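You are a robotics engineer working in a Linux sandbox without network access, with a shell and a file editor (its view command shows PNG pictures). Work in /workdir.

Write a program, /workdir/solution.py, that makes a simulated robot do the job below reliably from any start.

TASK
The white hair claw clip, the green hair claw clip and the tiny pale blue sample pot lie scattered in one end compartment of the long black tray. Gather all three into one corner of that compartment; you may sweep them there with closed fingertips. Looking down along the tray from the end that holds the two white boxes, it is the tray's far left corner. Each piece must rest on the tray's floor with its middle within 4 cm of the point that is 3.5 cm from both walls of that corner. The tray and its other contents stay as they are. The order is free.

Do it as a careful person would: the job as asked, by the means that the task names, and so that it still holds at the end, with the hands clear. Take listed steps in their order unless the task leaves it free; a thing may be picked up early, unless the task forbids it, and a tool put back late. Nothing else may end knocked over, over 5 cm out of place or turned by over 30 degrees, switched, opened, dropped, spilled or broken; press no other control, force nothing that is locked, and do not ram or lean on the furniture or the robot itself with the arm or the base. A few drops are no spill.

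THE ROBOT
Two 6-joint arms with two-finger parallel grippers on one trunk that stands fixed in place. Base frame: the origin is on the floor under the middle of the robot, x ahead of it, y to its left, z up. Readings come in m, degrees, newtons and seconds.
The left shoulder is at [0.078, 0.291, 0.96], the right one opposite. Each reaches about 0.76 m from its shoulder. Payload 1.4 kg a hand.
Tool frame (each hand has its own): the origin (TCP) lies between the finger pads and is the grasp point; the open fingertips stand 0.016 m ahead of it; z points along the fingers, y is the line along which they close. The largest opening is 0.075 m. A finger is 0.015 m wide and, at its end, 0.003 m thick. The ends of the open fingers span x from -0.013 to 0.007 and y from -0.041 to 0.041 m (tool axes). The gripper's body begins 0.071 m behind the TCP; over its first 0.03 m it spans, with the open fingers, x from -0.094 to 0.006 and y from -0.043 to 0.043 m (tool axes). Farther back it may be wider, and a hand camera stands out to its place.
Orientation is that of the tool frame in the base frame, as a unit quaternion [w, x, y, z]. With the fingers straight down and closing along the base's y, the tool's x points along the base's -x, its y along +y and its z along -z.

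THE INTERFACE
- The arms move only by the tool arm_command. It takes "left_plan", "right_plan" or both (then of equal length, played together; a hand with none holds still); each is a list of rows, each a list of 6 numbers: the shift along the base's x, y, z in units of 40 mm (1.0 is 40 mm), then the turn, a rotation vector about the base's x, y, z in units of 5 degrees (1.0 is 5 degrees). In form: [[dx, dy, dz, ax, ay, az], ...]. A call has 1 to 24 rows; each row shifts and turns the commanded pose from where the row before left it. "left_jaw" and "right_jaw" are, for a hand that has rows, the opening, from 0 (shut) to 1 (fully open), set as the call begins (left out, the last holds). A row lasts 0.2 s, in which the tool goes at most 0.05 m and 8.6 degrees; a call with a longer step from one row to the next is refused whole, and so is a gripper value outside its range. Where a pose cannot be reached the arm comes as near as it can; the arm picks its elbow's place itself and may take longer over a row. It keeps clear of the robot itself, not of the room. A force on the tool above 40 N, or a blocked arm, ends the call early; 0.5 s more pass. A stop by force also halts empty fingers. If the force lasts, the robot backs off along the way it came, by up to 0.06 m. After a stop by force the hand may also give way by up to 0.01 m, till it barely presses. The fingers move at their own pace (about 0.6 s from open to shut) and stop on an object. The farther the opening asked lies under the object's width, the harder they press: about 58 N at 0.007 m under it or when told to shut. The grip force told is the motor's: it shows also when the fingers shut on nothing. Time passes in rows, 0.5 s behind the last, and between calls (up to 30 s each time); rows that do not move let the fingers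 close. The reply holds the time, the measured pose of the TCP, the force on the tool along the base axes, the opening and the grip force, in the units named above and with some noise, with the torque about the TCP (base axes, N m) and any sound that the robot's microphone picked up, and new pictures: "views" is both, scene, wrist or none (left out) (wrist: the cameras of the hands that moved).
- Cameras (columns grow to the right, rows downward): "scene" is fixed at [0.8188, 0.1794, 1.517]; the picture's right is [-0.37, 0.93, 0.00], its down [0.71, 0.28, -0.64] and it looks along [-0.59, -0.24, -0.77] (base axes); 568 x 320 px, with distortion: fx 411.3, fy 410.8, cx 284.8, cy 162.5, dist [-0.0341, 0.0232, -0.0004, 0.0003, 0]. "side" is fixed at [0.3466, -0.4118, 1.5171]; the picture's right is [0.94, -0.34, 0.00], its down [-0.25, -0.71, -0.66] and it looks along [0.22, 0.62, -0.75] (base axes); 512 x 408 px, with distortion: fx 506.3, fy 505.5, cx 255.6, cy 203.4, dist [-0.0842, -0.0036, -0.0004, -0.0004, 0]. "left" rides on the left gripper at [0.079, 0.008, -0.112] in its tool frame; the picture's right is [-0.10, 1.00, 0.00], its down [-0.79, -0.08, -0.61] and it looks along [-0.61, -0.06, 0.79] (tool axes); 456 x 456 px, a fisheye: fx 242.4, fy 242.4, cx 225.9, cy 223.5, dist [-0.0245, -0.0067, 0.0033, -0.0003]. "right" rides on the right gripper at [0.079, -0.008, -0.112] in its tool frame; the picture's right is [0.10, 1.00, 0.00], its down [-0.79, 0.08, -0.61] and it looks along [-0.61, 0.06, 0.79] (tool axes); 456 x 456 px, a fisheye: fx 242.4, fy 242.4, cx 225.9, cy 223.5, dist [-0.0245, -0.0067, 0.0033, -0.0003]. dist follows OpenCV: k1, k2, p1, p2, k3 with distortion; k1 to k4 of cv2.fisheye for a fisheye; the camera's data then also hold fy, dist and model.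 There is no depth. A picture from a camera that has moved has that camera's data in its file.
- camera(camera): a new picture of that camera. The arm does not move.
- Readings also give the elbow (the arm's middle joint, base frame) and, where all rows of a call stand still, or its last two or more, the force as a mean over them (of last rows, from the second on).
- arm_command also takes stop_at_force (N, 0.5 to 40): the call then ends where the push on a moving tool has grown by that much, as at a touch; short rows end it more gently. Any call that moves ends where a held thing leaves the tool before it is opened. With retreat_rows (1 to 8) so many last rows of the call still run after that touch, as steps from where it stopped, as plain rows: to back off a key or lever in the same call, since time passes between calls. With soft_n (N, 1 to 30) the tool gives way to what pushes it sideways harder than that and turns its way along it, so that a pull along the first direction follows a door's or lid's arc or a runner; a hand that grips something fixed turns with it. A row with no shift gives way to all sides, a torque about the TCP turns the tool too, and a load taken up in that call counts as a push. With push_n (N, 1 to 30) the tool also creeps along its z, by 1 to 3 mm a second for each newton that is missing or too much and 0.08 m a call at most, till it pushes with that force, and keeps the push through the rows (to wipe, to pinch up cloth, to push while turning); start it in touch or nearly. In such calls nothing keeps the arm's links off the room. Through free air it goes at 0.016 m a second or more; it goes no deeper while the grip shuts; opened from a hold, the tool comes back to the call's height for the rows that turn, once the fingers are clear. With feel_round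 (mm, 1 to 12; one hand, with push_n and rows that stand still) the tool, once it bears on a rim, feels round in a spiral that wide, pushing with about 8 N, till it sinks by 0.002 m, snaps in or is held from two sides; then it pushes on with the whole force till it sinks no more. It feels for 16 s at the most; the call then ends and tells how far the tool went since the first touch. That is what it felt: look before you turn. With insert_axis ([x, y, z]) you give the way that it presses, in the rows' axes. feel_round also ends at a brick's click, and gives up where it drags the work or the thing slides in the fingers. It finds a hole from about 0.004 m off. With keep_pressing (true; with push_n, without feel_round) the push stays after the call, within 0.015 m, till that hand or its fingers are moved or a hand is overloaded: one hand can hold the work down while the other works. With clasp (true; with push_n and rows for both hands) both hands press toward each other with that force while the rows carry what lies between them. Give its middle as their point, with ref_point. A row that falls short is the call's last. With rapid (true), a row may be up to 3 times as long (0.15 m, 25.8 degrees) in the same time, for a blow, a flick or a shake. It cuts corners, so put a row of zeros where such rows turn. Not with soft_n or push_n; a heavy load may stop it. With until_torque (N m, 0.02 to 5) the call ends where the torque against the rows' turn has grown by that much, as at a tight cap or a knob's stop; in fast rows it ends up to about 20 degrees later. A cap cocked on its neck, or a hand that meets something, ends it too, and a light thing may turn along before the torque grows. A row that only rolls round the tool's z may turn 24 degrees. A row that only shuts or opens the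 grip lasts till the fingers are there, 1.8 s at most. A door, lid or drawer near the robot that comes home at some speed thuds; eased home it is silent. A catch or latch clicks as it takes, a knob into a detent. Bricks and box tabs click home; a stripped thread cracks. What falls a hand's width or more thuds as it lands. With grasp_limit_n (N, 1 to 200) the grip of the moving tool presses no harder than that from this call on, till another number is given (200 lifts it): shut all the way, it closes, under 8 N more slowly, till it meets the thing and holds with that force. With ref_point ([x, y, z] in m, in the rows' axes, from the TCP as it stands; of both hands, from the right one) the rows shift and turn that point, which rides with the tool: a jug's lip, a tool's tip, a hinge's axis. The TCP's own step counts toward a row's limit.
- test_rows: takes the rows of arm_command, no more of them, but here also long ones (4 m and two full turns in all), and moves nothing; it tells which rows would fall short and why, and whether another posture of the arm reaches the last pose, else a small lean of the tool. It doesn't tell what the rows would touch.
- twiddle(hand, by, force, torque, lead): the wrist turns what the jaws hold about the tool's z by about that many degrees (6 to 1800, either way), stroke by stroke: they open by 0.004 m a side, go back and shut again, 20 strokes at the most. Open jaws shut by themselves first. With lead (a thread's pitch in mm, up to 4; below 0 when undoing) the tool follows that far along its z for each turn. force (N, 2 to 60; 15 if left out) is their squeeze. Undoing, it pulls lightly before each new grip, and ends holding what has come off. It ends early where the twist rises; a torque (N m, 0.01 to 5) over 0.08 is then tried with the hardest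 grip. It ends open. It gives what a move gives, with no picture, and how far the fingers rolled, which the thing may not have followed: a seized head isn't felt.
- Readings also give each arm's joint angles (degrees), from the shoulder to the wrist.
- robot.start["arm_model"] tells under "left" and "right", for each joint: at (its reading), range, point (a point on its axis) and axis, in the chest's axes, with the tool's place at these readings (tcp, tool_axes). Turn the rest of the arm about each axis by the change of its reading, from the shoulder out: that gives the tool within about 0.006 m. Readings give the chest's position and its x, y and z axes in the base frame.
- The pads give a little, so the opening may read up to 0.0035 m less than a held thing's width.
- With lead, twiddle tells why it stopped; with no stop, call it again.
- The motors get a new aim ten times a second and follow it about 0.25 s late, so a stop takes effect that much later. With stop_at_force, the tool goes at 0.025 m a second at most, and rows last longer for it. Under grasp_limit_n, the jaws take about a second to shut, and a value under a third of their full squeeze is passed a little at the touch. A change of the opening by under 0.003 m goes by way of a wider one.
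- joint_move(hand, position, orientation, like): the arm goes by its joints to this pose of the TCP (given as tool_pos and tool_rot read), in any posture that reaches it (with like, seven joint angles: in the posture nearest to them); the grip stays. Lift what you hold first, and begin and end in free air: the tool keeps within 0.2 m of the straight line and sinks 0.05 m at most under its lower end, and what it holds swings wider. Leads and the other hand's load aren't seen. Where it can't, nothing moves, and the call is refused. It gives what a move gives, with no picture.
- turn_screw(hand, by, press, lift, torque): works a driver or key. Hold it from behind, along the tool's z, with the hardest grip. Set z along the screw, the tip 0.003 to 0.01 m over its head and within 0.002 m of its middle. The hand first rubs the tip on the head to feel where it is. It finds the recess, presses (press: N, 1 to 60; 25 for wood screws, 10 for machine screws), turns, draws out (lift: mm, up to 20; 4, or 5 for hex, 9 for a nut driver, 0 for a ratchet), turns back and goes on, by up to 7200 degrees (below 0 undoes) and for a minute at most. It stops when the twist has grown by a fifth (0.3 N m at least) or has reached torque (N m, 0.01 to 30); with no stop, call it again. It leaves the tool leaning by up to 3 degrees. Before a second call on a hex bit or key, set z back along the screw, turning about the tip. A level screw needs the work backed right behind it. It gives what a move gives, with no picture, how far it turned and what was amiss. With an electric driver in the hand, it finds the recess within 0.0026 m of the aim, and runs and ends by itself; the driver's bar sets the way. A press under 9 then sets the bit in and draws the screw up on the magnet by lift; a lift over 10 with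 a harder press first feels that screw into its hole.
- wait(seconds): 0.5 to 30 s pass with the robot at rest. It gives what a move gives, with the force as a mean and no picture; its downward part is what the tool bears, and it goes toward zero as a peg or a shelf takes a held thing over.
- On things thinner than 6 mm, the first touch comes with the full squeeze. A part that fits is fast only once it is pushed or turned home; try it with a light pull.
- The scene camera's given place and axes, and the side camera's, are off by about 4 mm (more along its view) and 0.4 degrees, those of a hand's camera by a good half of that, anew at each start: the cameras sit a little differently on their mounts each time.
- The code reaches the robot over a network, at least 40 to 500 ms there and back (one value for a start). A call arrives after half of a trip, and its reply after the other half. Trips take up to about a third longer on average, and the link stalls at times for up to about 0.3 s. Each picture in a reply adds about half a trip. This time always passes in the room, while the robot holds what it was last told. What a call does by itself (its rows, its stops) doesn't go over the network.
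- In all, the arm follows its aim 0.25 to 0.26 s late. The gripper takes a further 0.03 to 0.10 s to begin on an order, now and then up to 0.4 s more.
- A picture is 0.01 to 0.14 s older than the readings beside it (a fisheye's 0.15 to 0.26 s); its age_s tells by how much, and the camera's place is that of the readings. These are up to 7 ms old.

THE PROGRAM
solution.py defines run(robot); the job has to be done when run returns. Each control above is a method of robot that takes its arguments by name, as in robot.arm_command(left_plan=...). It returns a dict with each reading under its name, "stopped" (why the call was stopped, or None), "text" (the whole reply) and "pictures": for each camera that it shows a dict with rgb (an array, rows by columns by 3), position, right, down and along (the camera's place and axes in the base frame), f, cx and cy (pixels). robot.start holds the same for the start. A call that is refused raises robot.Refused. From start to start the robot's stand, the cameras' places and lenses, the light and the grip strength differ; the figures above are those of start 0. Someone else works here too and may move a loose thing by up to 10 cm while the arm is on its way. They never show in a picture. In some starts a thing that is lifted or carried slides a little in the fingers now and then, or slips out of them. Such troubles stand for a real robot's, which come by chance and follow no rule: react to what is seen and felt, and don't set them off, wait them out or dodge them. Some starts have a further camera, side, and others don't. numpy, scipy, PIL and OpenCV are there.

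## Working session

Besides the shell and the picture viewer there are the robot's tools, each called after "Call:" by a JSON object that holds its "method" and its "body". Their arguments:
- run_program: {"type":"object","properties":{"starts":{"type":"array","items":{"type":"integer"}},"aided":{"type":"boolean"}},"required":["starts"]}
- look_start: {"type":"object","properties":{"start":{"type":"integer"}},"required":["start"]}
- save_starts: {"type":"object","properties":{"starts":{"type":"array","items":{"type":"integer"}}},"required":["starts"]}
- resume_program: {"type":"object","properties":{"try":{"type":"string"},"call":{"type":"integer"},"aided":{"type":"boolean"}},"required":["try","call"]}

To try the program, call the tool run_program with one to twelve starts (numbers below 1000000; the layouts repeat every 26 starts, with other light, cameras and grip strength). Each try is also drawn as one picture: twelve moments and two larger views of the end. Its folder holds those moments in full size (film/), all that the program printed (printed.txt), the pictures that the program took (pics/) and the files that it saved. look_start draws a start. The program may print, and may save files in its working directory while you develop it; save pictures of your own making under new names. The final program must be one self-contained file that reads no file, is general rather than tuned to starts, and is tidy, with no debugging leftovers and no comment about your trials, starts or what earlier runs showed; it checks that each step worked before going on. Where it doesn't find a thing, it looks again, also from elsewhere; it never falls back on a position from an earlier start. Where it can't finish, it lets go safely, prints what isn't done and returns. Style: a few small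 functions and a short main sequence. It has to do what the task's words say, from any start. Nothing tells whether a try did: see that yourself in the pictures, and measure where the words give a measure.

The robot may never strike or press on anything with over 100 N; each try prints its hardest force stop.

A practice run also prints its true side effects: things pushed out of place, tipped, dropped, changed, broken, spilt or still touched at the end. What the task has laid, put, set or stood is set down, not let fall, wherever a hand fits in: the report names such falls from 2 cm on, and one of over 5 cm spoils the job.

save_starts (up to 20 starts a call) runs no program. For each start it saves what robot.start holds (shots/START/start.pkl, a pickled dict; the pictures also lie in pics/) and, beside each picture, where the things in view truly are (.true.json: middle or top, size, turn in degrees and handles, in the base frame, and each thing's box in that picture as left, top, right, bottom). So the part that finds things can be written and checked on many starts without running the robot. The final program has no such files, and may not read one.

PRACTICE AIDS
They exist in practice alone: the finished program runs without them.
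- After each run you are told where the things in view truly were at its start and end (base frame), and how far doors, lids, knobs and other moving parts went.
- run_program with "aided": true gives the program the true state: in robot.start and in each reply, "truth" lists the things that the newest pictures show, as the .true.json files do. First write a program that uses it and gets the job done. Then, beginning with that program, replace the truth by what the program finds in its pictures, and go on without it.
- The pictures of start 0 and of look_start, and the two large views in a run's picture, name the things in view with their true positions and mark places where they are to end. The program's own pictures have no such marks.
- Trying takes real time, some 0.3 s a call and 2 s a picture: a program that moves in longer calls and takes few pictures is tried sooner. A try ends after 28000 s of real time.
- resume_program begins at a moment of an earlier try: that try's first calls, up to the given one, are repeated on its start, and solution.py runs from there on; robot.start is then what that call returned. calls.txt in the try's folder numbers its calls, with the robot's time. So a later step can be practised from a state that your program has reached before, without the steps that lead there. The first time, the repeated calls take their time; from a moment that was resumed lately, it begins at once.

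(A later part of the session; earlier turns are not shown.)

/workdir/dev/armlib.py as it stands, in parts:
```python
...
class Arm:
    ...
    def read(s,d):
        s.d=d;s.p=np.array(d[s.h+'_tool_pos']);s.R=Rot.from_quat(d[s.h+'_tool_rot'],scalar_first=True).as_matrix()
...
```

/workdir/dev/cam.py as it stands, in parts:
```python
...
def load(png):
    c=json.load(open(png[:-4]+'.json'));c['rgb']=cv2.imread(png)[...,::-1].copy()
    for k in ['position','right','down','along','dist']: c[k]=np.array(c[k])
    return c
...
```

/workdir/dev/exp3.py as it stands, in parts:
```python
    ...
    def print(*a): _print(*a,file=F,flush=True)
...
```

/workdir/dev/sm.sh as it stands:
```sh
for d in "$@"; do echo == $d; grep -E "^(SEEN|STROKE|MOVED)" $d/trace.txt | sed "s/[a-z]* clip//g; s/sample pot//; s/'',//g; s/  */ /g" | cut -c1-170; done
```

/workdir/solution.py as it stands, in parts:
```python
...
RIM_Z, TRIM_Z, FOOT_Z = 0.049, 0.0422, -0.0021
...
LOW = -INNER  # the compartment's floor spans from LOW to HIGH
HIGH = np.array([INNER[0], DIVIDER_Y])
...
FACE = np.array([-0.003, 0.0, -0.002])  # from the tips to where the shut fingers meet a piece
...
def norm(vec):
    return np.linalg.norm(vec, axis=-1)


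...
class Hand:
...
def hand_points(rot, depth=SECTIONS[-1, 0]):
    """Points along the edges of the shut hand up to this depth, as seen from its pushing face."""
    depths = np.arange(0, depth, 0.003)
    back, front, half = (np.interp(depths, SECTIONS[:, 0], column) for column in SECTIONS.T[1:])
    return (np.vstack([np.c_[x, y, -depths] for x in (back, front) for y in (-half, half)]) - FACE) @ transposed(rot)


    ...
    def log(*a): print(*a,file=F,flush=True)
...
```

Call:
{"method": "run_program", "body": {"starts": [8,16,17,18,19,20,28,32], "aided": true}}

```text
start 8: the program ran to its end; ended at 202 s after 62 calls; force stops 0; side effects: none; picture: runs/009_start8/film.png
truly, at the start (base frame, m): sample pot middle [0.5, 0.061, 0.808], turned -90.0 degrees; lift-out tray lash compartment top [0.5, 0.031, 0.803], turned -90.0 degrees; hair claw clip middle [0.459, 0.005, 0.816], turned -90.0 degrees; hair claw clip middle [0.453, 0.051, 0.815], turned -90.0 degrees; hoop earring middle [0.463, 0.145, 0.805], turned -80.0 degrees; hair claw jaw middle [0.463, 0.051, 0.812], turned to -0.0 degrees (shut 0.0, open 50.0); lift-out tray middle [0.5, 0.15, 0.826], turned -90.0 degrees; hair claw jaw middle [0.47, 0.005, 0.813], turned to -0.0 degrees (shut 0.0, open 50.0); sample pot lid middle [0.5, 0.061, 0.814], turned -90.0 degrees; blotting sheet box middle [0.466, 0.269, 0.814], turned -91.0 degrees; earring card middle [0.528, 0.15, 0.803], turned -76.0 degrees; hoop earring middle [0.531, 0.154, 0.805], turned 180.0 degrees; nail gem box middle [0.534, 0.269, 0.814], turned -89.0 degrees; bronzer compact lid middle [0.69, 0.1, 0.813], turned to -0.0 degrees (shut 0.0, open 120.0); bronzer compact middle [0.69, 0.1, 0.804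], turned -90.0 degrees; rinsing bowl middle [0.69, 0.24, 0.828], turned -90.0 degrees
truly, at the end (base frame, m): sample pot middle [0.551, 0.003, 0.808], turned -88.0 degrees; lift-out tray lash compartment top [0.5, 0.031, 0.803], turned -90.0 degrees; hair claw clip middle [0.521, -0.002, 0.816], turned -95.0 degrees; hair claw clip middle [0.513, 0.034, 0.815], turned -109.0 degrees; hair claw jaw middle [0.532, -0.003, 0.813], turned to -0.0 degrees (shut 0.0, open 50.0); hair claw jaw middle [0.522, 0.03, 0.812], turned to -0.0 degrees (shut 0.0, open 50.0); sample pot lid middle [0.551, 0.003, 0.814], turned -88.0 degrees; lift-out tray middle [0.5, 0.15, 0.826], turned -90.0 degrees; hoop earring middle [0.463, 0.145, 0.805], turned -80.0 degrees; earring card middle [0.528, 0.15, 0.803], turned -76.0 degrees; hoop earring middle [0.531, 0.154, 0.805], turned -180.0 degrees; bronzer compact lid middle [0.69, 0.1, 0.813], turned to -0.0 degrees (shut 0.0, open 120.0); bronzer compact middle [0.69, 0.1, 0.804], turned -90.0 degrees; blotting sheet box middle [0.466, 0.269, 0.814], turned -91.0 degrees; nail gem box middle [0.534, 0.269, 0.814], turned -89.0 degrees; brow gel cap middle [0.78, 0.091, 0.808], turned 90.0 degrees
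truly, parts that move: hair claw jaw turns from 0 (shut) to 50 (open) degrees: -0 at the start, -0 to -0 on the way, -0 at the end; hair claw jaw turns from 0 (shut) to 50 (open) degrees: -0 at the start, -0 to -0 on the way, -0 at the end; bronzer compact lid turns from 0 (shut) to 120 (open) degrees: -0 at the start, -0 to -0 on the way, -0 at the end; make-up case left latch turns from 0 (shut) to 120 (open) degrees: -0 at the start, -0 to -0 on the way, -0 at the end; hair claw jaw turns from 0 (shut) to 50 (open) degrees: -0 at the start, -0 to -0 on the way, -0 at the end; hair claw jaw turns from 0 (shut) to 50 (open) degrees: -0 at the start, -0 to -0 on the way, -0 at the end; hair claw jaw turns from 0 (shut) to 50 (open) degrees: -0 at the start, -0 to -0 on the way, -0 at the end; hair claw jaw turns from 0 (shut) to 50 (open) degrees: -0 at the start, -0 to -0 on the way, -0 at the end
Done: all three pieces lie in the corner.

start 16: the program ran to its end; ended at 152 s after 51 calls; force stops 0; side effects: none; picture: runs/009_start16/film.png
truly, at the start (base frame, m): sample pot middle [0.5, 0.061, 0.808], turned -90.0 degrees; lift-out tray lash compartment top [0.5, 0.031, 0.803], turned -90.0 degrees; hair claw clip middle [0.459, 0.005, 0.816], turned -90.0 degrees; hair claw clip middle [0.453, 0.051, 0.815], turned -90.0 degrees; hoop earring middle [0.463, 0.145, 0.805], turned -80.0 degrees; hair claw jaw middle [0.463, 0.051, 0.812], turned to -0.0 degrees (shut 0.0, open 50.0); lift-out tray middle [0.5, 0.15, 0.826], turned -90.0 degrees; blotting sheet box middle [0.466, 0.269, 0.814], turned -91.0 degrees; sample pot lid middle [0.5, 0.061, 0.814], turned -90.0 degrees; hair claw jaw middle [0.47, 0.005, 0.813],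 turned to -0.0 degrees (shut 0.0, open 50.0); earring card middle [0.528, 0.15, 0.803], turned -76.0 degrees; hoop earring middle [0.531, 0.154, 0.805], turned 180.0 degrees; nail gem box middle [0.534, 0.269, 0.814], turned -89.0 degrees; bronzer compact lid middle [0.69, 0.1, 0.813], turned to -0.0 degrees (shut 0.0, open 120.0); rinsing bowl middle [0.69, 0.24, 0.828], turned -90.0 degrees; bronzer compact middle [0.69, 0.1, 0.804], turned -90.0 degrees
truly, at the end (base frame, m): sample pot middle [0.544, 0.029, 0.808], turned -79.0 degrees; lift-out tray lash compartment top [0.5, 0.031, 0.803], turned -90.0 degrees; hair claw clip middle [0.54, -0.004, 0.816], turned -95.0 degrees; hair claw clip middle [0.511, 0.023, 0.815], turned -117.0 degrees; hair claw jaw middle [0.52, 0.018, 0.812], turned to -0.0 degrees (shut 0.0, open 50.0); hair claw jaw middle [0.551, -0.005, 0.813], turned to -0.0 degrees (shut 0.0, open 50.0); sample pot lid middle [0.544, 0.029, 0.814], turned -79.0 degrees; lift-out tray middle [0.5, 0.15, 0.826], turned -90.0 degrees; hoop earring middle [0.463, 0.145, 0.805], turned -80.0 degrees; earring card middle [0.528, 0.15, 0.803], turned -76.0 degrees; hoop earring middle [0.531, 0.154, 0.805], turned 180.0 degrees; bronzer compact lid middle [0.69, 0.1, 0.813], turned to -0.0 degrees (shut 0.0, open 120.0); bronzer compact middle [0.69, 0.1, 0.804], turned -90.0 degrees; blotting sheet box middle [0.466, 0.269, 0.814], turned -91.0 degrees; nail gem box middle [0.534, 0.269, 0.814], turned -89.0 degrees; brow gel cap middle [0.78, 0.091, 0.808], turned 90.0 degrees
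truly, parts that move: hair claw jaw turns from 0 (shut) to 50 (open) degrees: -0 at the start, -0 to -0 on the way, -0 at the end; hair claw jaw turns from 0 (shut) to 50 (open) degrees: -0 at the start, -0 to -0 on the way, -0 at the end; bronzer compact lid turns from 0 (shut) to 120 (open) degrees: -0 at the start, -0 to -0 on the way, -0 at the end; make-up case left latch turns from 0 (shut) to 120 (open) degrees: -0 at the start, -0 to -0 on the way, -0 at the end; hair claw jaw turns from 0 (shut) to 50 (open) degrees: -0 at the start, -0 to -0 on the way, -0 at the end; hair claw jaw turns from 0 (shut) to 50 (open) degrees: -0 at the start, -0 to -0 on the way, -0 at the end; hair claw jaw turns from 0 (shut) to 50 (open) degrees: -0 at the start, -0 to -0 on the way, -0 at the end; hair claw jaw turns from 0 (shut) to 50 (open) degrees: -0 at the start, -0 to -0 on the way, -0 at the end
Done: all three pieces lie in the corner.

start 17: the program ran to its end; ended at 228 s after 70 calls; force stops 0; side effects: none; picture: runs/009_start17/film.png
truly, at the start (base frame, m): sample pot middle [0.5, -0.039, 0.808], turned -90.0 degrees; lift-out tray lash compartment top [0.5, -0.069, 0.803], turned -90.0 degrees; hair claw clip middle [0.459, -0.095, 0.816], turned -90.0 degrees; hair claw clip middle [0.453, -0.049, 0.815], turned -90.0 degrees; hair claw jaw middle [0.47, -0.095, 0.813], turned to -0.0 degrees (shut 0.0, open 50.0); hair claw jaw middle [0.463, -0.049, 0.812], turned to -0.0 degrees (shut 0.0, open 50.0); hoop earring middle [0.463, 0.045, 0.805], turned -80.0 degrees; blotting sheet box middle [0.466, 0.169, 0.814], turned -91.0 degrees; lift-out tray middle [0.5, 0.05, 0.826], turned -90.0 degrees; sample pot lid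 middle [0.5, -0.039, 0.814], turned -90.0 degrees; earring card middle [0.528, 0.05, 0.803], turned -76.0 degrees; hoop earring middle [0.531, 0.054, 0.805], turned 180.0 degrees; nail gem box middle [0.534, 0.169, 0.814], turned -89.0 degrees
truly, at the end (base frame, m): sample pot middle [0.521, -0.105, 0.808], turned -80.0 degrees; lift-out tray lash compartment top [0.5, -0.069, 0.803], turned -90.0 degrees; hair claw clip middle [0.542, -0.1, 0.816], turned -95.0 degrees; hair claw clip middle [0.519, -0.071, 0.815], turned -97.0 degrees; sample pot lid middle [0.521, -0.105, 0.814], turned -80.0 degrees; hair claw jaw middle [0.553, -0.101, 0.813], turned to -0.0 degrees (shut 0.0, open 50.0); hair claw jaw middle [0.53, -0.072, 0.812], turned to -0.0 degrees (shut 0.0, open 50.0); lift-out tray middle [0.5, 0.05, 0.826], turned -90.0 degrees; earring card middle [0.528, 0.05, 0.803], turned -76.0 degrees; hoop earring middle [0.531, 0.054, 0.805], turned 180.0 degrees; hoop earring middle [0.463, 0.045, 0.805], turned -80.0 degrees; bronzer compact lid middle [0.69, 0.0, 0.813], turned to -0.0 degrees (shut 0.0, open 120.0); bronzer compact middle [0.69, 0.0, 0.804], turned -90.0 degrees; blotting sheet box middle [0.466, 0.169, 0.814], turned -91.0 degrees; nail gem box middle [0.534, 0.169, 0.814], turned -89.0 degrees; brow gel cap middle [0.78, -0.009, 0.808], turned 90.0 degrees
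truly, parts that move: hair claw jaw turns from 0 (shut) to 50 (open) degrees: -0 at the start, -0 to -0 on the way, -0 at the end; hair claw jaw turns from 0 (shut) to 50 (open) degrees: -0 at the start, -0 to -0 on the way, -0 at the end; straightener arm turns from 0 (shut) to 7 (open) degrees: -0 at the start, -0 to -0 on the way, -0 at the end; bronzer compact lid turns from 0 (shut) to 120 (open) degrees: -0 at the start, -0 to -0 on the way, -0 at the end; hair claw jaw turns from 0 (shut) to 50 (open) degrees: -0 at the start, -0 to -0 on the way, -0 at the end; hair claw jaw turns from 0 (shut) to 50 (open) degrees: -0 at the start, -0 to -0 on the way, -0 at the end; hair claw jaw turns from 0 (shut) to 50 (open) degrees: -0 at the start, -0 to -0 on the way, -0 at the end; hair claw jaw turns from 0 (shut) to 50 (open) degrees: -0 at the start, -0 to -0 on the way, -0 at the end
Done: all three pieces lie in the corner.

start 18: the program ran to its end; ended at 204 s after 66 calls; force stops 0; side effects: none; picture: runs/009_start18/film.png
truly, at the start (base frame, m): sample pot middle [0.55, -0.039, 0.808], turned -90.0 degrees; lift-out tray lash compartment top [0.55, -0.069, 0.803], turned -90.0 degrees; hair claw clip middle [0.509, -0.095, 0.816], turned -90.0 degrees; hair claw clip middle [0.503, -0.049, 0.815], turned -90.0 degrees; hair claw jaw middle [0.52, -0.095, 0.813], turned to -0.0 degrees (shut 0.0, open 50.0); hoop earring middle [0.513, 0.045, 0.805], turned -80.0 degrees; blotting sheet box middle [0.516, 0.169, 0.814], turned -91.0 degrees; hair claw jaw middle [0.513, -0.049, 0.812], turned to -0.0 degrees (shut 0.0, open 50.0); lift-out tray middle [0.55, 0.05, 0.826], turned -90.0 degrees; sample pot lid middle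 [0.55, -0.039, 0.814], turned -90.0 degrees; earring card middle [0.578, 0.05, 0.803], turned -76.0 degrees; hoop earring middle [0.581, 0.054, 0.805], turned 180.0 degrees; nail gem box middle [0.584, 0.169, 0.814], turned -89.0 degrees
truly, at the end (base frame, m): sample pot middle [0.57, -0.105, 0.808], turned -79.0 degrees; lift-out tray lash compartment top [0.55, -0.069, 0.803], turned -90.0 degrees; hair claw clip middle [0.592, -0.098, 0.816], turned -93.0 degrees; hair claw clip middle [0.569, -0.068, 0.815], turned -92.0 degrees; sample pot lid middle [0.57, -0.105, 0.814], turned -79.0 degrees; hair claw jaw middle [0.603, -0.099, 0.813], turned to -0.0 degrees (shut 0.0, open 50.0); hair claw jaw middle [0.579, -0.069, 0.812], turned to -0.0 degrees (shut 0.0, open 50.0); lift-out tray middle [0.55, 0.05, 0.826], turned -90.0 degrees; earring card middle [0.578, 0.05, 0.803], turned -76.0 degrees; hoop earring middle [0.581, 0.054, 0.805], turned 180.0 degrees; hoop earring middle [0.513, 0.045, 0.805], turned -80.0 degrees; bronzer compact lid middle [0.74, 0.0, 0.813], turned to -0.0 degrees (shut 0.0, open 120.0); bronzer compact middle [0.74, 0.0, 0.804], turned -90.0 degrees; blotting sheet box middle [0.516, 0.169, 0.814], turned -91.0 degrees; brow gel cap middle [0.83, -0.009, 0.808], turned 90.0 degrees; nail gem box middle [0.584, 0.169, 0.814], turned -89.0 degrees
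truly, parts that move: hair claw jaw turns from 0 (shut) to 50 (open) degrees: -0 at the start, -0 to -0 on the way, -0 at the end; hair claw jaw turns from 0 (shut) to 50 (open) degrees: -0 at the start, -0 to -0 on the way, -0 at the end; straightener arm turns from 0 (shut) to 7 (open) degrees: -0 at the start, -0 to -0 on the way, -0 at the end; bronzer compact lid turns from 0 (shut) to 120 (open) degrees: -0 at the start, -0 to -0 on the way, -0 at the end; hair claw jaw turns from 0 (shut) to 50 (open) degrees: -0 at the start, -0 to -0 on the way, -0 at the end; hair claw jaw turns from 0 (shut) to 50 (open) degrees: -0 at the start, -0 to -0 on the way, -0 at the end; hair claw jaw turns from 0 (shut) to 50 (open) degrees: -0 at the start, -0 to -0 on the way, -0 at the end; hair claw jaw turns from 0 (shut) to 50 (open) degrees: -0 at the start, -0 to -0 on the way, -0 at the end
Done: all three pieces lie in the corner.

start 19: the program ran to its end; ended at 211 s after 66 calls; force stops 0; side effects: none; picture: runs/009_start19/film.png
truly, at the start (base frame, m): lift-out tray lash compartment top [0.5, -0.019, 0.803], turned -90.0 degrees; hair claw clip middle [0.459, -0.045, 0.816], turned -90.0 degrees; hair claw clip middle [0.453, 0.001, 0.815], turned -90.0 degrees; hoop earring middle [0.463, 0.095, 0.805], turned -80.0 degrees; blotting sheet box middle [0.466, 0.219, 0.814], turned -91.0 degrees; hair claw jaw middle [0.47, -0.045, 0.813], turned to -0.0 degrees (shut 0.0, open 50.0); lift-out tray middle [0.5, 0.1, 0.826], turned -90.0 degrees; hair claw jaw middle [0.463, 0.001, 0.812], turned to -0.0 degrees (shut 0.0, open 50.0); sample pot lid middle [0.5, 0.011, 0.814], turned -90.0 degrees; earring card middle [0.528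, 0.1, 0.803], turned -76.0 degrees; hoop earring middle [0.531, 0.104, 0.805], turned 180.0 degrees; nail gem box middle [0.534, 0.219, 0.814], turned -89.0 degrees; rinsing bowl middle [0.69, 0.19, 0.828], turned -90.0 degrees; bronzer compact lid middle [0.69, 0.05, 0.813], turned to -0.0 degrees (shut 0.0, open 120.0); bronzer compact middle [0.69, 0.05, 0.804], turned -90.0 degrees
truly, at the end (base frame, m): lift-out tray lash compartment top [0.5, -0.019, 0.803], turned -90.0 degrees; hair claw clip middle [0.542, -0.046, 0.816], turned -90.0 degrees; hair claw clip middle [0.515, -0.023, 0.815], turned -91.0 degrees; sample pot lid middle [0.52, -0.056, 0.814], turned -80.0 degrees; hair claw jaw middle [0.553, -0.047, 0.813], turned to -0.0 degrees (shut 0.0, open 50.0); hair claw jaw middle [0.525, -0.024, 0.812], turned to -0.0 degrees (shut 0.0, open 50.0); lift-out tray middle [0.5, 0.1, 0.826], turned -90.0 degrees; earring card middle [0.528, 0.1, 0.803], turned -76.0 degrees; hoop earring middle [0.463, 0.095, 0.805], turned -80.0 degrees; hoop earring middle [0.531, 0.104, 0.805], turned -180.0 degrees; blotting sheet box middle [0.466, 0.219, 0.814], turned -91.0 degrees; bronzer compact lid middle [0.69, 0.05, 0.813], turned to -0.0 degrees (shut 0.0, open 120.0); bronzer compact middle [0.69, 0.05, 0.804], turned -90.0 degrees; nail gem box middle [0.534, 0.219, 0.814], turned -89.0 degrees; brow gel cap middle [0.78, 0.041, 0.808], turned 90.0 degrees; brow gel middle [0.78, 0.061, 0.808], turned 90.0 degrees
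truly, parts that move: hair claw jaw turns from 0 (shut) to 50 (open) degrees: -0 at the start, -0 to -0 on the way, -0 at the end; hair claw jaw turns from 0 (shut) to 50 (open) degrees: -0 at the start, -0 to -0 on the way, -0 at the end; bronzer compact lid turns from 0 (shut) to 120 (open) degrees: -0 at the start, -0 to -0 on the way, -0 at the end; straightener arm turns from 0 (shut) to 7 (open) degrees: -0 at the start, -0 to -0 on the way, -0 at the end; hair claw jaw turns from 0 (shut) to 50 (open) degrees: -0 at the start, -0 to -0 on the way, -0 at the end; hair claw jaw turns from 0 (shut) to 50 (open) degrees: -0 at the start, -0 to -0 on the way, -0 at the end; hair claw jaw turns from 0 (shut) to 50 (open) degrees: -0 at the start, -0 to -0 on the way, -0 at the end; hair claw jaw turns from 0 (shut) to 50 (open) degrees: -0 at the start, -0 to -0 on the way, -0 at the end
Done: all three pieces lie in the corner.

start 20: the program ran to its end; ended at 184 s after 59 calls; force stops 0; side effects: none; picture: runs/009_start20/film.png
truly, at the start (base frame, m): sample pot middle [0.5, 0.011, 0.808], turned -90.0 degrees; lift-out tray lash compartment top [0.5, -0.019, 0.803], turned -90.0 degrees; hair claw clip middle [0.459, -0.045, 0.816], turned -90.0 degrees; hair claw clip middle [0.453, 0.001, 0.815], turned -90.0 degrees; hoop earring middle [0.463, 0.095, 0.805], turned -80.0 degrees; blotting sheet box middle [0.466, 0.219, 0.814], turned -91.0 degrees; lift-out tray middle [0.5, 0.1, 0.826], turned -90.0 degrees; hair claw jaw middle [0.47, -0.045, 0.813], turned to -0.0 degrees (shut 0.0, open 50.0); hair claw jaw middle [0.463, 0.001, 0.812], turned to -0.0 degrees (shut 0.0, open 50.0); sample pot lid middle [0.5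, 0.011, 0.814], turned -90.0 degrees; earring card middle [0.528, 0.1, 0.803], turned -76.0 degrees; hoop earring middle [0.531, 0.104, 0.805], turned 180.0 degrees; nail gem box middle [0.534, 0.219, 0.814], turned -89.0 degrees; rinsing bowl middle [0.69, 0.19, 0.828], turned -90.0 degrees; bronzer compact lid middle [0.69, 0.05, 0.813], turned to -0.0 degrees (shut 0.0, open 120.0); bronzer compact middle [0.69, 0.05, 0.804], turned -90.0 degrees
truly, at the end (base frame, m): sample pot middle [0.52, -0.056, 0.808], turned -90.0 degrees; lift-out tray lash compartment top [0.5, -0.019, 0.803], turned -90.0 degrees; hair claw clip middle [0.542, -0.05, 0.816], turned -95.0 degrees; hair claw clip middle [0.518, -0.016, 0.815], turned -107.0 degrees; hair claw jaw middle [0.528, -0.019, 0.812], turned to -0.0 degrees (shut 0.0, open 50.0); lift-out tray middle [0.5, 0.1, 0.826], turned -90.0 degrees; hoop earring middle [0.463, 0.095, 0.805], turned -80.0 degrees; sample pot lid middle [0.52, -0.056, 0.814], turned -90.0 degrees; earring card middle [0.528, 0.1, 0.803], turned -76.0 degrees; hoop earring middle [0.531, 0.104, 0.805], turned 180.0 degrees; hair claw jaw middle [0.553, -0.052, 0.813], turned to -0.0 degrees (shut 0.0, open 50.0); blotting sheet box middle [0.466, 0.219, 0.814], turned -91.0 degrees; nail gem box middle [0.534, 0.219, 0.814], turned -89.0 degrees; bronzer compact lid middle [0.69, 0.05, 0.813], turned to -0.0 degrees (shut 0.0, open 120.0); bronzer compact middle [0.69, 0.05, 0.804], turned -90.0 degrees; rinsing bowl middle [0.69, 0.19, 0.828], turned -90.0 degrees
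truly, parts that move: hair claw jaw turns from 0 (shut) to 50 (open) degrees: -0 at the start, -0 to -0 on the way, -0 at the end; hair claw jaw turns from 0 (shut) to 50 (open) degrees: -0 at the start, -0 to -0 on the way, -0 at the end; bronzer compact lid turns from 0 (shut) to 120 (open) degrees: -0 at the start, -0 to -0 on the way, -0 at the end; straightener arm turns from 0 (shut) to 7 (open) degrees: -0 at the start, -0 to -0 on the way, -0 at the end; hair claw jaw turns from 0 (shut) to 50 (open) degrees: -0 at the start, -0 to -0 on the way, -0 at the end; hair claw jaw turns from 0 (shut) to 50 (open) degrees: -0 at the start, -0 to -0 on the way, -0 at the end; hair claw jaw turns from 0 (shut) to 50 (open) degrees: -0 at the start, -0 to -0 on the way, -0 at the end; hair claw jaw turns from 0 (shut) to 50 (open) degrees: -0 at the start, -0 to -0 on the way, -0 at the end
Done: all three pieces lie in the corner.

start 28: the program ran to its end; ended at 231 s after 66 calls; force stops 0; side effects: none; picture: runs/009_start28/film.png
truly, at the start (base frame, m): lift-out tray lash compartment top [0.55, -0.069, 0.803], turned -90.0 degrees; hair claw clip middle [0.509, -0.095, 0.816], turned -90.0 degrees; hair claw clip middle [0.503, -0.049, 0.815], turned -90.0 degrees; hair claw jaw middle [0.52, -0.095, 0.813], turned to -0.0 degrees (shut 0.0, open 50.0); hair claw jaw middle [0.513, -0.049, 0.812], turned to -0.0 degrees (shut 0.0, open 50.0); blotting sheet box middle [0.516, 0.169, 0.814], turned -91.0 degrees; hoop earring middle [0.513, 0.045, 0.805], turned -80.0 degrees; lift-out tray middle [0.55, 0.05, 0.826], turned -90.0 degrees; sample pot lid middle [0.55, -0.039, 0.814], turned -90.0 degrees; earring card middle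 [0.578, 0.05, 0.803], turned -76.0 degrees; hoop earring middle [0.581, 0.054, 0.805], turned 180.0 degrees; nail gem box middle [0.584, 0.169, 0.814], turned -89.0 degrees
truly, at the end (base frame, m): sample pot middle [0.572, -0.106, 0.808], turned -82.0 degrees; lift-out tray lash compartment top [0.55, -0.069, 0.803], turned -90.0 degrees; hair claw clip middle [0.592, -0.098, 0.816], turned -94.0 degrees; hair claw clip middle [0.57, -0.071, 0.815], turned -82.0 degrees; sample pot lid middle [0.572, -0.106, 0.814], turned -82.0 degrees; hair claw jaw middle [0.603, -0.099, 0.813], turned to -0.0 degrees (shut 0.0, open 50.0); hair claw jaw middle [0.58, -0.07, 0.812], turned to -0.0 degrees (shut 0.0, open 50.0); lift-out tray middle [0.55, 0.05, 0.826], turned -90.0 degrees; earring card middle [0.578, 0.05, 0.803], turned -76.0 degrees; hoop earring middle [0.581, 0.054, 0.805], turned -180.0 degrees; hoop earring middle [0.513, 0.045, 0.805], turned -80.0 degrees; bronzer compact lid middle [0.74, 0.0, 0.813], turned to -0.0 degrees (shut 0.0, open 120.0); bronzer compact middle [0.74, 0.0, 0.804], turned -90.0 degrees; blotting sheet box middle [0.516, 0.169, 0.814], turned -91.0 degrees; brow gel cap middle [0.83, -0.009, 0.808], turned 90.0 degrees; nail gem box middle [0.584, 0.169, 0.814], turned -89.0 degrees
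truly, parts that move: hair claw jaw turns from 0 (shut) to 50 (open) degrees: -0 at the start, -0 to -0 on the way, -0 at the end; hair claw jaw turns from 0 (shut) to 50 (open) degrees: -0 at the start, -0 to -0 on the way, -0 at the end; straightener arm turns from 0 (shut) to 7 (open) degrees: -0 at the start, -0 to -0 on the way, -0 at the end; bronzer compact lid turns from 0 (shut) to 120 (open) degrees: -0 at the start, -0 to -0 on the way, -0 at the end; hair claw jaw turns from 0 (shut) to 50 (open) degrees: -0 at the start, -0 to -0 on the way, -0 at the end; hair claw jaw turns from 0 (shut) to 50 (open) degrees: -0 at the start, -0 to -0 on the way, -0 at the end; hair claw jaw turns from 0 (shut) to 50 (open) degrees: -0 at the start, -0 to -0 on the way, -0 at the end; hair claw jaw turns from 0 (shut) to 50 (open) degrees: -0 at the start, -0 to -0 on the way, -0 at the end
Done: all three pieces lie in the corner.

start 32: the program ran to its end; ended at 229 s after 66 calls; force stops 0; side effects: none; picture: runs/009_start32/film.png
truly, at the start (base frame, m): sample pot middle [0.55, -0.039, 0.808], turned -90.0 degrees; lift-out tray lash compartment top [0.55, -0.069, 0.803], turned -90.0 degrees; hair claw clip middle [0.509, -0.095, 0.816], turned -90.0 degrees; hair claw clip middle [0.503, -0.049, 0.815], turned -90.0 degrees; hair claw jaw middle [0.52, -0.095, 0.813], turned to -0.0 degrees (shut 0.0, open 50.0); hoop earring middle [0.513, 0.045, 0.805], turned -80.0 degrees; hair claw jaw middle [0.513, -0.049, 0.812], turned to -0.0 degrees (shut 0.0, open 50.0); blotting sheet box middle [0.516, 0.169, 0.814], turned -91.0 degrees; lift-out tray middle [0.55, 0.05, 0.826], turned -90.0 degrees; sample pot lid middle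 [0.55, -0.039, 0.814], turned -90.0 degrees; earring card middle [0.578, 0.05, 0.803], turned -76.0 degrees; hoop earring middle [0.581, 0.054, 0.805], turned 180.0 degrees; nail gem box middle [0.584, 0.169, 0.814], turned -89.0 degrees
truly, at the end (base frame, m): sample pot middle [0.572, -0.105, 0.808], turned -94.0 degrees; lift-out tray lash compartment top [0.55, -0.069, 0.803], turned -90.0 degrees; hair claw clip middle [0.592, -0.094, 0.816], turned -90.0 degrees; hair claw clip middle [0.569, -0.068, 0.815], turned -86.0 degrees; sample pot lid middle [0.572, -0.105, 0.814], turned -94.0 degrees; hair claw jaw middle [0.603, -0.095, 0.813], turned to -0.0 degrees (shut 0.0, open 50.0); hair claw jaw middle [0.579, -0.067, 0.812], turned to -0.0 degrees (shut 0.0, open 50.0); lift-out tray middle [0.55, 0.05, 0.826], turned -90.0 degrees; earring card middle [0.578, 0.05, 0.803], turned -76.0 degrees; hoop earring middle [0.581, 0.054, 0.805], turned 180.0 degrees; hoop earring middle [0.513, 0.045, 0.805], turned -80.0 degrees; bronzer compact lid middle [0.74, 0.0, 0.813], turned to -0.0 degrees (shut 0.0, open 120.0); bronzer compact middle [0.74, 0.0, 0.804], turned -90.0 degrees; blotting sheet box middle [0.516, 0.169, 0.814], turned -91.0 degrees; brow gel cap middle [0.83, -0.009, 0.808], turned 90.0 degrees; nail gem box middle [0.584, 0.169, 0.814], turned -89.0 degrees
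truly, parts that move: hair claw jaw turns from 0 (shut) to 50 (open) degrees: -0 at the start, -0 to -0 on the way, -0 at the end; hair claw jaw turns from 0 (shut) to 50 (open) degrees: -0 at the start, -0 to -0 on the way, -0 at the end; straightener arm turns from 0 (shut) to 7 (open) degrees: -0 at the start, -0 to -0 on the way, -0 at the end; bronzer compact lid turns from 0 (shut) to 120 (open) degrees: -0 at the start, -0 to -0 on the way, -0 at the end; hair claw jaw turns from 0 (shut) to 50 (open) degrees: -0 at the start, -0 to -0 on the way, -0 at the end; hair claw jaw turns from 0 (shut) to 50 (open) degrees: -0 at the start, -0 to -0 on the way, -0 at the end; hair claw jaw turns from 0 (shut) to 50 (open) degrees: -0 at the start, -0 to -0 on the way, -0 at the end; hair claw jaw turns from 0 (shut) to 50 (open) degrees: -0 at the start, -0 to -0 on the way, -0 at the end
Done: all three pieces lie in the corner.
```

```bash
cd /workdir && cat > dev/st.py <<'E'
import sys
exec(open('solution.py').read())
import pickle
np.set_printoptions(precision=1,suppress=True,linewidth=200)
for d in sys.argv[1:]:
    L=pickle.load(open(d+'/log.pkl','rb'))
    low=[l for l in L if l['want'][2]<0.012]
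    miss=np.array([l['tip']-l['want'] for l in low])*1000
    zmin=[];cl=[]
    for l in L:
        H=hand_points(l['rot'])+l['rot']@FACE+l['tip'];zmin.append(H[:,2].min());H=H[H[:,2]<RIM_Z]
        if len(H): cl.append(min((H[:,:2]-LOW).min(),(HIGH-H[:,:2]).min()))
    tilt=max([t['tilt'] for l in L for t in l['d'].get('truth',[]) if t['name'] in('hair claw clip','sample pot lid')],default=-1)
    tr=open(d+'/trace.txt').read()
    print(d[5:],'strokes',sum(l['pace']==0.02 for l in L),'moved',tr.count('MOVED'),'miss sd',miss.std(0),'max',round(norm(miss).max(),1),'blocked',[(k,round(l['want'][2]*1000)) for k,l in enumerate(L) if l['pace']==0.004 and norm(l['tip']-l['want'])>0.008],f'zmin {min(zmin)*1000:.1f} clear {min(cl)*1000:.1f} share {min(l["share"] for l in L):.2f} tilt {tilt} F {max(norm(np.array(l["d"][l["side"]+"_contact_force"])) for l in L):.0f}')
E
python dev/st.py runs/008* runs/009*; sh dev/sm.sh runs/009_start{8,17,18} | grep -v None
```

```text
008_start10 strokes 6 moved 0 miss sd [1.7 1.5 3.3] max 14.4 blocked [(46, 9)] zmin 2.6 clear 1.8 share 0.77 tilt 0 F 13
008_start11 strokes 6 moved 0 miss sd [1.1 1.9 2.1] max 9.0 blocked [(41, 7)] zmin 2.3 clear 2.4 share 0.77 tilt 0 F 10
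008_start12 strokes 3 moved 0 miss sd [1.6 1.3 1.2] max 4.6 blocked [] zmin 3.7 clear 3.4 share 0.72 tilt 0 F 13
008_start13 strokes 3 moved 0 miss sd [0.6 0.9 1.7] max 3.8 blocked [] zmin 2.9 clear 3.4 share 0.89 tilt 0 F 12
008_start14 strokes 4 moved 0 miss sd [1.7 1.3 2.4] max 6.1 blocked [] zmin 2.3 clear 3.1 share 0.73 tilt 1 F 14
008_start15 strokes 7 moved 0 miss sd [0.9 1.1 1.5] max 3.3 blocked [] zmin 3.2 clear 3.5 share 0.72 tilt 1 F 14
008_start8 strokes 12 moved 10 miss sd [1.7 1.  1.7] max 4.4 blocked [] zmin 2.3 clear 2.5 share 0.68 tilt 0 F 12
008_start9 strokes 3 moved 0 miss sd [0.9 1.4 1.8] max 4.7 blocked [] zmin 2.2 clear 2.0 share 0.73 tilt 0 F 15
009_start16 strokes 3 moved 0 miss sd [1.1 1.2 1. ] max 4.0 blocked [] zmin 4.8 clear 4.2 share 0.74 tilt 0 F 14
009_start17 strokes 5 moved 0 miss sd [1.3 1.3 1. ] max 4.9 blocked [(19, 42)] zmin 4.3 clear 2.1 share 0.72 tilt 0 F 13
009_start18 strokes 4 moved 0 miss sd [1.  1.9 1.8] max 7.1 blocked [] zmin 2.2 clear 2.6 share 0.70 tilt 0 F 14
009_start19 strokes 4 moved 0 miss sd [1.2 1.3 1.7] max 4.1 blocked [] zmin 3.9 clear 3.8 share 0.78 tilt 0 F 12
009_start20 strokes 4 moved 0 miss sd [0.9 1.3 1.7] max 5.0 blocked [(19, 42)] zmin 3.1 clear 2.2 share 0.85 tilt 0 F 16
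009_start28 strokes 4 moved 0 miss sd [1.1 1.6 2. ] max 7.3 blocked [] zmin 2.0 clear 1.8 share 0.77 tilt 0 F 14
009_start32 strokes 4 moved 0 miss sd [1.  1.8 2.1] max 6.5 blocked [(44, 21)] zmin 2.1 clear 3.0 share 0.75 tilt 0 F 14
009_start8 strokes 5 moved 0 miss sd [1.5 1.5 1.9] max 4.8 blocked [(32, 43), (37, 43)] zmin 3.7 clear 3.0 share 0.66 tilt 0 F 13
== runs/009_start8
SEEN [( [-42, -98], 85), ( [-36, -146], 69), ( [0, -89], 60)]
STROKE [ 0.1 -89.5] way -50 tilt [ 0. 0. -2.5] [ 0. -3. 0.] flip 1 room 6.1 land 2.7 risk 4 -> [ 50.2 -149.3] 13.8
SEEN [( [-42, -98], 85), ( [-36, -144], 69), ( [50, -146], 19)]
STROKE [ -35.9 -144.5] way -5 tilt [0. 0. 2.5] [ 0. -3. 0.] flip -1 room 6.6 land -3.9 risk 4 -> [ 26.9 -150. ] 4.0
SEEN [( [-42, -99], 85), ( [27, -152], 14), ( [50, -146], 19)]
STROKE [-41.9 -99.5] way -15 tilt [2.6 1. 3.8] [ 0. -2. 1.2] flip 1 room 3.5 land 1.0 risk 13 -> [ 21.9 -116.6] 2.6
SEEN [( [-42, -99], 85), ( [27, -152], 14), ( [50, -146], 19)]
STROKE [-41.9 -99.5] way -15 tilt [2.6 1. 3.8] [ 0. -3. 1.2] flip 1 room 3.3 land 1.3 risk 14 -> [ 21.9 -116.6] 2.1
SEEN [( [-42, -99], 85), ( [27, -152], 14), ( [50, -146], 19)]
STROKE [-41.9 -99.5] way -15 tilt [2.6 1. 3.8] [ 0. -3. 1.2] flip 1 room 3.3 land 1.3 risk 14 -> [ 21.9 -116.6] 2.6
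SEEN [( [17, -118], 27), ( [27, -152], 14), ( [50, -146], 19)]
== runs/009_start17
SEEN [( [-42, -99], 85), ( [-36, -144], 69), ( [0, -89], 60)]
STROKE [ -35.9 -144.5] way -5 tilt [ 0. 0. -1.2] [ 0. -3. 0.] flip -1 room 5.7 land -1.6 risk 3 -> [ 47.8 -151.8] 11.0
SEEN [( [-42, -99], 85), ( [47, -150], 17), ( [-1, -89], 60)]
STROKE [ -0.9 -89.5] way -70 tilt [-2.6 2. -2.5] [ 0. -1. -2.5] flip -1 room 7.1 land -7.1 risk 12 -> [ 20.6 -148.7] 4.1
SEEN [( [-42, -99], 85), ( [48, -150], 18), ( [0, -89], 60)]
STROKE [ 0.1 -89.5] way -75 tilt [ 0. 1. -3.8] [ 0. 0. -2.5] flip -1 room 5.3 land -2.9 risk 13 -> [ 18. -156.1] 4.7
SEEN [( [-42, -99], 85), ( [48, -150], 18), ( [21, -154], 18)]
STROKE [-41.9 -99.5] way -20 tilt [ 2.6 1. -3.8] [ 0. -3. -1.2] flip -1 room 3.2 land 3.1 risk 16 -> [ 25.8 -124.1] 2.8
SEEN [( [26, -110], 30), ( [48, -150], 18), ( [21, -154], 19)]
STROKE [ 26.1 -110.5] way -105 tilt [ 0. 3. -2.5] [ 0. 2. -1.2] flip -1 room 7.7 land -7.7 risk 11 -> [ 22.2 -125. ] 3.9
SEEN [( [25, -122], 20), ( [49, -150], 19), ( [22, -154], 18)]
== runs/009_start18
SEEN [( [-42, -99], 85), ( [-36, -144], 69), ( [0, -89], 60)]
STROKE [ -35.9 -144.5] way -5 tilt [ 0. 0. -1.2] [ 0. -4. -1.2] flip -1 room 5.1 land -1.0 risk 6 -> [ 47.8 -151.8] 8.2
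SEEN [( [-42, -99], 85), ( [47, -148], 16), ( [-1, -89], 60)]
STROKE [ -0.9 -89.5] way -75 tilt [ 0. 1. -3.8] [ 0. -2. -3.8] flip -1 room 5.8 land -3.3 risk 20 -> [ 17. -156.1] 3.9
SEEN [( [-42, -99], 85), ( [48, -148], 17), ( [20, -154], 20)]
STROKE [-41.9 -99.5] way -20 tilt [ 2.6 1. -3.8] [ 0. -3. -2.5] flip -1 room 3.2 land 3.4 risk 24 -> [ 25.8 -124.1] 1.5
SEEN [( [24, -111], 29), ( [47, -148], 16), ( [20, -154], 20)]
STROKE [ 24.1 -111.5] way -100 tilt [ 0. 3. -3.8] [ 0. 3. -2.5] flip -1 room 7.0 land -7.0 risk 21 -> [ 21.5 -126.3] 1.5
SEEN [( [24, -118], 23), ( [48, -148], 17), ( [20, -154], 20)]
```

```bash
cd /workdir && f(){ echo $1; grep -E "^($2) " runs/$1/trace.txt | sed 's/T\[.*//; s/  */ /g' | cut -c1-$3; }; f 009_start8 "3[0-9]|4[0-6]" 110; f 009_start17 "1[7-9]|20" 110;  f 009_start18 "3[2-9]|4[0-5]" 150; f 008_start10 "4[3-7]" 180; f 008_start11 "3[89]|4[0-2]" 180
```

```text
009_start8
30 t118 [ 33.1 -69.2 96.3] miss [ -2.5 1. -12.4] err [-9.6 -5. -0.9] sh 0.78 F [0.2, -0.8, -1.4] P[51,-147,11]
31 t129 [-59.6 -92.7 77.6] miss [ 2.9 0.9 -3.9] err [-6.4 -4.7 -6.9] sh 0.85 F [4.2, -2.6, -0.3] P[51,-147,11]
32 t133 [-59.6 -92.7 42.6] miss [ 3.2 -3. 8.3] err [-6.1 -5.3 -6. ] sh 0.78 F [0.3, 0.2, 1.6] P[51,-147,11]/-8
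33 t135 [-56.3 -95.7 40. ] miss [-0.1 -0.1 -0.1] err [-6.4 -5. -6.6] sh 0.75 F [-4.2, 1.0, 0.9] P[51,-147,11]/
34 t138 [-56.3 -95.7 75. ] miss [-0.8 0.1 -2.3] err [-7.5 -5.6 -7. ] sh 0.82 F [-0.5, 0.2, -1.6] P[51,-147,11]
35 t142 [ -14.4 -173.5 95.2] miss [-3.6 -5. 4.5] err [-12.8 -8.7 -2.4] sh 0.81 F [0.8, -0.9, 1.5] P[51,-147,11
36 t148 [-59.6 -92.7 77.6] miss [ 5. 1.4 -5.4] err [-7.3 -7.7 -7.7] sh 0.91 F [11.7, -6.3, 1.6] P[51,-147,11]/
37 t151 [-59.6 -92.7 42.6] miss [3.3 1.6 7.4] err [-6.2 -4.5 -5.8] sh 0.74 F [3.0, -1.1, 0.8] P[51,-147,11]/-8
38 t154 [-56.3 -91.1 40. ] miss [ 0.8 -1.4 -1.1] err [-6.7 -5. -6.5] sh 0.77 F [-4.5, 2.3, 0.0] P[51,-147,11]/
39 t156 [-56.3 -91.1 75. ] miss [-2.2 -0.4 -2.4] err [-7.9 -6.5 -7.9] sh 0.94 F [-1.2, -0.8, -1.9] P[51,-147,1
40 t160 [ -14.4 -173.5 95.2] miss [-3.5 -2.8 1.6] err [-12.5 -8.4 -2.6] sh 0.82 F [-2.7, 2.9, -1.6] P[51,-147,
41 t166 [-59.6 -92.7 77.6] miss [ 4.4 2. -6.6] err [-7.4 -7.3 -7.4] sh 0.83 F [6.6, -2.6, 0.3] P[51,-147,11]/-
42 t170 [-59.6 -92.7 42.6] miss [2.5 1.8 5.8] err [-5.9 -5. -6.4] sh 0.81 F [4.2, -0.9, 1.2] P[51,-147,11]/-88
43 t173 [-59.6 -92.7 31.6] miss [ 0.2 -0.5 -1.2] err [-5.9 -4.9 -6.3] sh 0.66 F [0.4, 0.2, 1.1] P[51,-147,11]/
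44 t175 [-59.6 -92.7 23.6] miss [ 1.3 -0.8 3.8] err [-6.1 -5.1 -6. ] sh 0.68 F [3.6, -2.0, 0.1] P[51,-147,11]/
45 t177 [-57.4 -93.3 16.1] miss [ 0.3 -1.3 0.3] err [-6.6 -7.5 -4.8] sh 0.70 F [5.1, -2.7, 0.3] P[51,-147,11]/
46 t180 [-55.1 -93.9 8.6] miss [-0.9 -0.4 -2.1] err [-6.9 -7.4 -6.7] sh 0.77 F [-4.8, 1.4, 0.8] P[51,-147,11]/
009_start17
17 t73 [ -8.1 -64.9 90.8] miss [-1.6 1.1 -1.5] err [-7.6 3.7 -2. ] sh 0.93 F [2.5, 2.0, 0.5] P[0,-89,11]/-90/0
18 t82 [-10.5 -69.5 77. ] miss [-0.3 -2.4 -5.1] err [-8. 3. -0.1] sh 0.91 F [1.9, 0.2, 0.8] P[0,-89,11]/-90/0 
19 t85 [-10.5 -69.5 42. ] miss [3.8 0.8 8.8] err [-6.6 3. 0.2] sh 0.92 F [4.5, 2.5, 0.7] P[0,-89,11]/-90/0 W[-
20 t87 [ -6.7 -68.8 40. ] miss [0.3 0.4 2.4] err [-7. 3.4 0.3] sh 0.91 F [-3.4, -1.5, 0.2] P[0,-89,11]/-90/0 W
009_start18
32 t120 [ 20.6 -168.2 95.2] miss [-7.2 7.7 -4.6] err [-10.8 2.1 -6.5] sh 0.75 F [-5.0, -1.5, -0.8] P[20,-155,11]/-79/0 W[-47,-99,12]/-90/0 G[42,-148,1
33 t130 [-59.1 -95.5 77.6] miss [12.1 -6.3 0.2] err [ 0.6 -3.7 -5.5] sh 0.88 F [7.4, 3.0, 0.4] P[20,-155,11]/-79/0 W[-47,-99,12]/-90/0 G[42,-148,13]/-
34 t134 [-59.1 -95.5 42.6] miss [ 0.5 -0.2 1.3] err [ 1.6 -3.6 -4.9] sh 0.96 F [2.3, 0.4, -0.7] P[20,-155,11]/-79/0 W[-47,-99,12]/-90/0 G[42,-148,13]/
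35 t136 [-59.1 -95.5 31.6] miss [0.5 0. 1.3] err [ 1.3 -3.6 -3.9] sh 0.97 F [7.9, 4.0, 0.7] P[20,-155,11]/-79/0 W[-47,-99,12]/-90/0 G[42,-148,13]/-93/
36 t139 [-59.1 -95.5 23.6] miss [-0.3 -0.4 -0.4] err [ 1. -3.7 -4.1] sh 0.93 F [5.4, 1.8, 0.6] P[20,-155,11]/-79/0 W[-47,-99,12]/-90/0 G[42,-148,13]/-
37 t140 [-55.9 -96.6 16.1] miss [-0.7 1.7 3.7] err [-0.1 -1.8 -3.3] sh 0.94 F [-4.7, -2.8, 0.2] P[20,-155,11]/-79/0 W[-47,-99,12]/-90/0 G[42,-148,13]/
38 t143 [-52.8 -97.8 8.6] miss [-0.4 2.3 1.6] err [-0.4 -1.3 -3.3] sh 0.92 F [-4.1, -2.3, 1.2] P[20,-155,11]/-79/0 W[-43,-99,12]/-92/0 G[42,-148,13]/-
39 t146 [ -39.7 -102.6 8.3] miss [ 0.3 -3.4 -2.1] err [ 0.1 -4.2 -3.8] sh 0.91 F [6.5, 3.5, -0.5] P[20,-155,11]/-79/0 W[-30,-101,12]/-99/0 G[42,-148,1
40 t149 [ -26.7 -107.6 8.2] miss [-2.1 -0.4 -0.1] err [-0.7 -4.3 -3.1] sh 0.98 F [3.9, 2.6, -0.8] P[20,-155,11]/-79/0 W[-20,-102,12]/-102/0 G[42,-148,
41 t151 [ -13.8 -112.3 8.1] miss [-1. 4.2 -0.6] err [-1.7 -1.1 -2.9] sh 0.93 F [-5.1, -2.2, -0.5] P[20,-155,11]/-79/0 W[-7,-105,12]/-102/0 G[42,-148,1
42 t154 [ -0.9 -117. 8.1] miss [-0.1 -0. -0.1] err [-1.5 -1.1 -3.3] sh 0.98 F [-6.4, -3.2, 0.9] P[20,-155,11]/-79/0 W[7,-109,12]/-96/0 G[42,-148,13]/-
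43 t156 [ 12. -121.7 8.1] miss [-0.6 1.2 0.4] err [-1.4 -0.9 -3.2] sh 1.00 F [-12.4, -5.2, 0.3] P[20,-155,11]/-79/0 W[19,-111,12]/-91/0 G[42,-148,13]/
44 t159 [ 8.5 -119.5 21. ] miss [ 0.2 -1.7 -4.7] err [-0.7 -3.1 -5.7] sh 1.00 F [3.3, 1.8, -1.1] P[20,-155,11]/-79/0 W[19,-111,12]/-90/0 G[42,-148,13]
45 t161 [ 8.5 -119.5 75. ] miss [-0.6 -1.8 -0. ] err [-0.7 -3. -5. ] sh 0.98 F [0.0, -0.3, -2.0] P[20,-155,11]/-79/0 W[19,-111,12]/-90/0 G[42,-148,13]
008_start10
43 t182 [ 27.9 -164.7 31.6] miss [ 0.5 -0.6 1.9] err [ 1.6 -1.9 -3.5] sh 0.87 F [-3.4, -2.3, 1.0] P[12,-90,11]/-78/0 W[15,-129,12]/-64/0 G[38,-148,13]/-94/0 
44 t185 [ 27.9 -164.7 23.6] miss [ 0.2 -1.2 5.8] err [ 1.1 -3.7 0.5] sh 0.84 F [0.6, -0.3, 1.4] P[12,-90,11]/-78/0 W[15,-129,12]/-64/0 G[38,-148,13]/-94/0 
45 t187 [ 29.8 -163.1 16.1] miss [4.1 0.5 6.2] err [ 1.2 -3.7 1.4] sh 0.85 F [0.1, 0.0, 2.5] P[12,-90,11]/-78/0 W[15,-129,12]/-64/0 G[38,-148,13]/-94/0 
46 t190 [ 31.6 -161.6 8.6] miss [ 4. -1.1 13.7] err [ 1.3 -3.9 2. ] sh 0.85 F [0.4, -0.3, 3.6] P[12,-90,11]/-78/0 W[15,-129,12]/-64/0 G[40,-148,13]/-94/0 
47 t192 [ 35.5 -162.7 21. ] miss [0.2 0.1 0.7] err [ 0.5 -1.2 1. ] sh 0.85 F [-7.0, -3.5, 0.9] P[12,-90,11]/-78/0 W[15,-129,12]/-64/0 G[40,-148,13]/-94/0 
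008_start11
38 t152 [-55.8 -76.2 22.4] miss [-0.2 -0.2 -0.3] err [ 0.5 -8.6 -4.2] sh 0.89 F [5.4, 3.0, 0.8] P[-16,-144,11]/-88/0 W[-47,-99,12]/-90/0 G[-43,-146,13]/-88/0 
39 t154 [-53.7 -80.8 14.9] miss [-1.9 3. 1.6] err [-0.9 -6.2 -3.2] sh 0.89 F [0.9, 1.5, -0.2] P[-16,-144,11]/-88/0 W[-47,-99,12]/-90/0 G[-43,-146,13]/-88/0 
40 t157 [-51.5 -85.3 7.4] miss [0.1 3.3 4.9] err [-1.1 -6. -2.9] sh 0.90 F [-0.2, 0.3, 2.6] P[-16,-144,11]/-88/0 W[-47,-99,12]/-90/0 G[-43,-146,13]/-88/0 
41 t160 [-48.1 -92.6 7.3] miss [-2.5 7.7 4. ] err [-1.7 -5. -2.4] sh 0.89 F [1.1, 1.6, 2.7] P[-16,-144,11]/-88/0 W[-46,-102,12]/-91/0 G[-43,-146,13]/-88/0 
42 t162 [-51.9 -82.2 21. ] miss [ 2.4 -4.2 -1.6] err [ 0.5 -8.4 -3.2] sh 0.88 F [-5.6, -4.0, -0.2] P[-16,-144,11]/-88/0 W[-45,-104,12]/-91/0 G[-43,-146,13]/-88/0 
```

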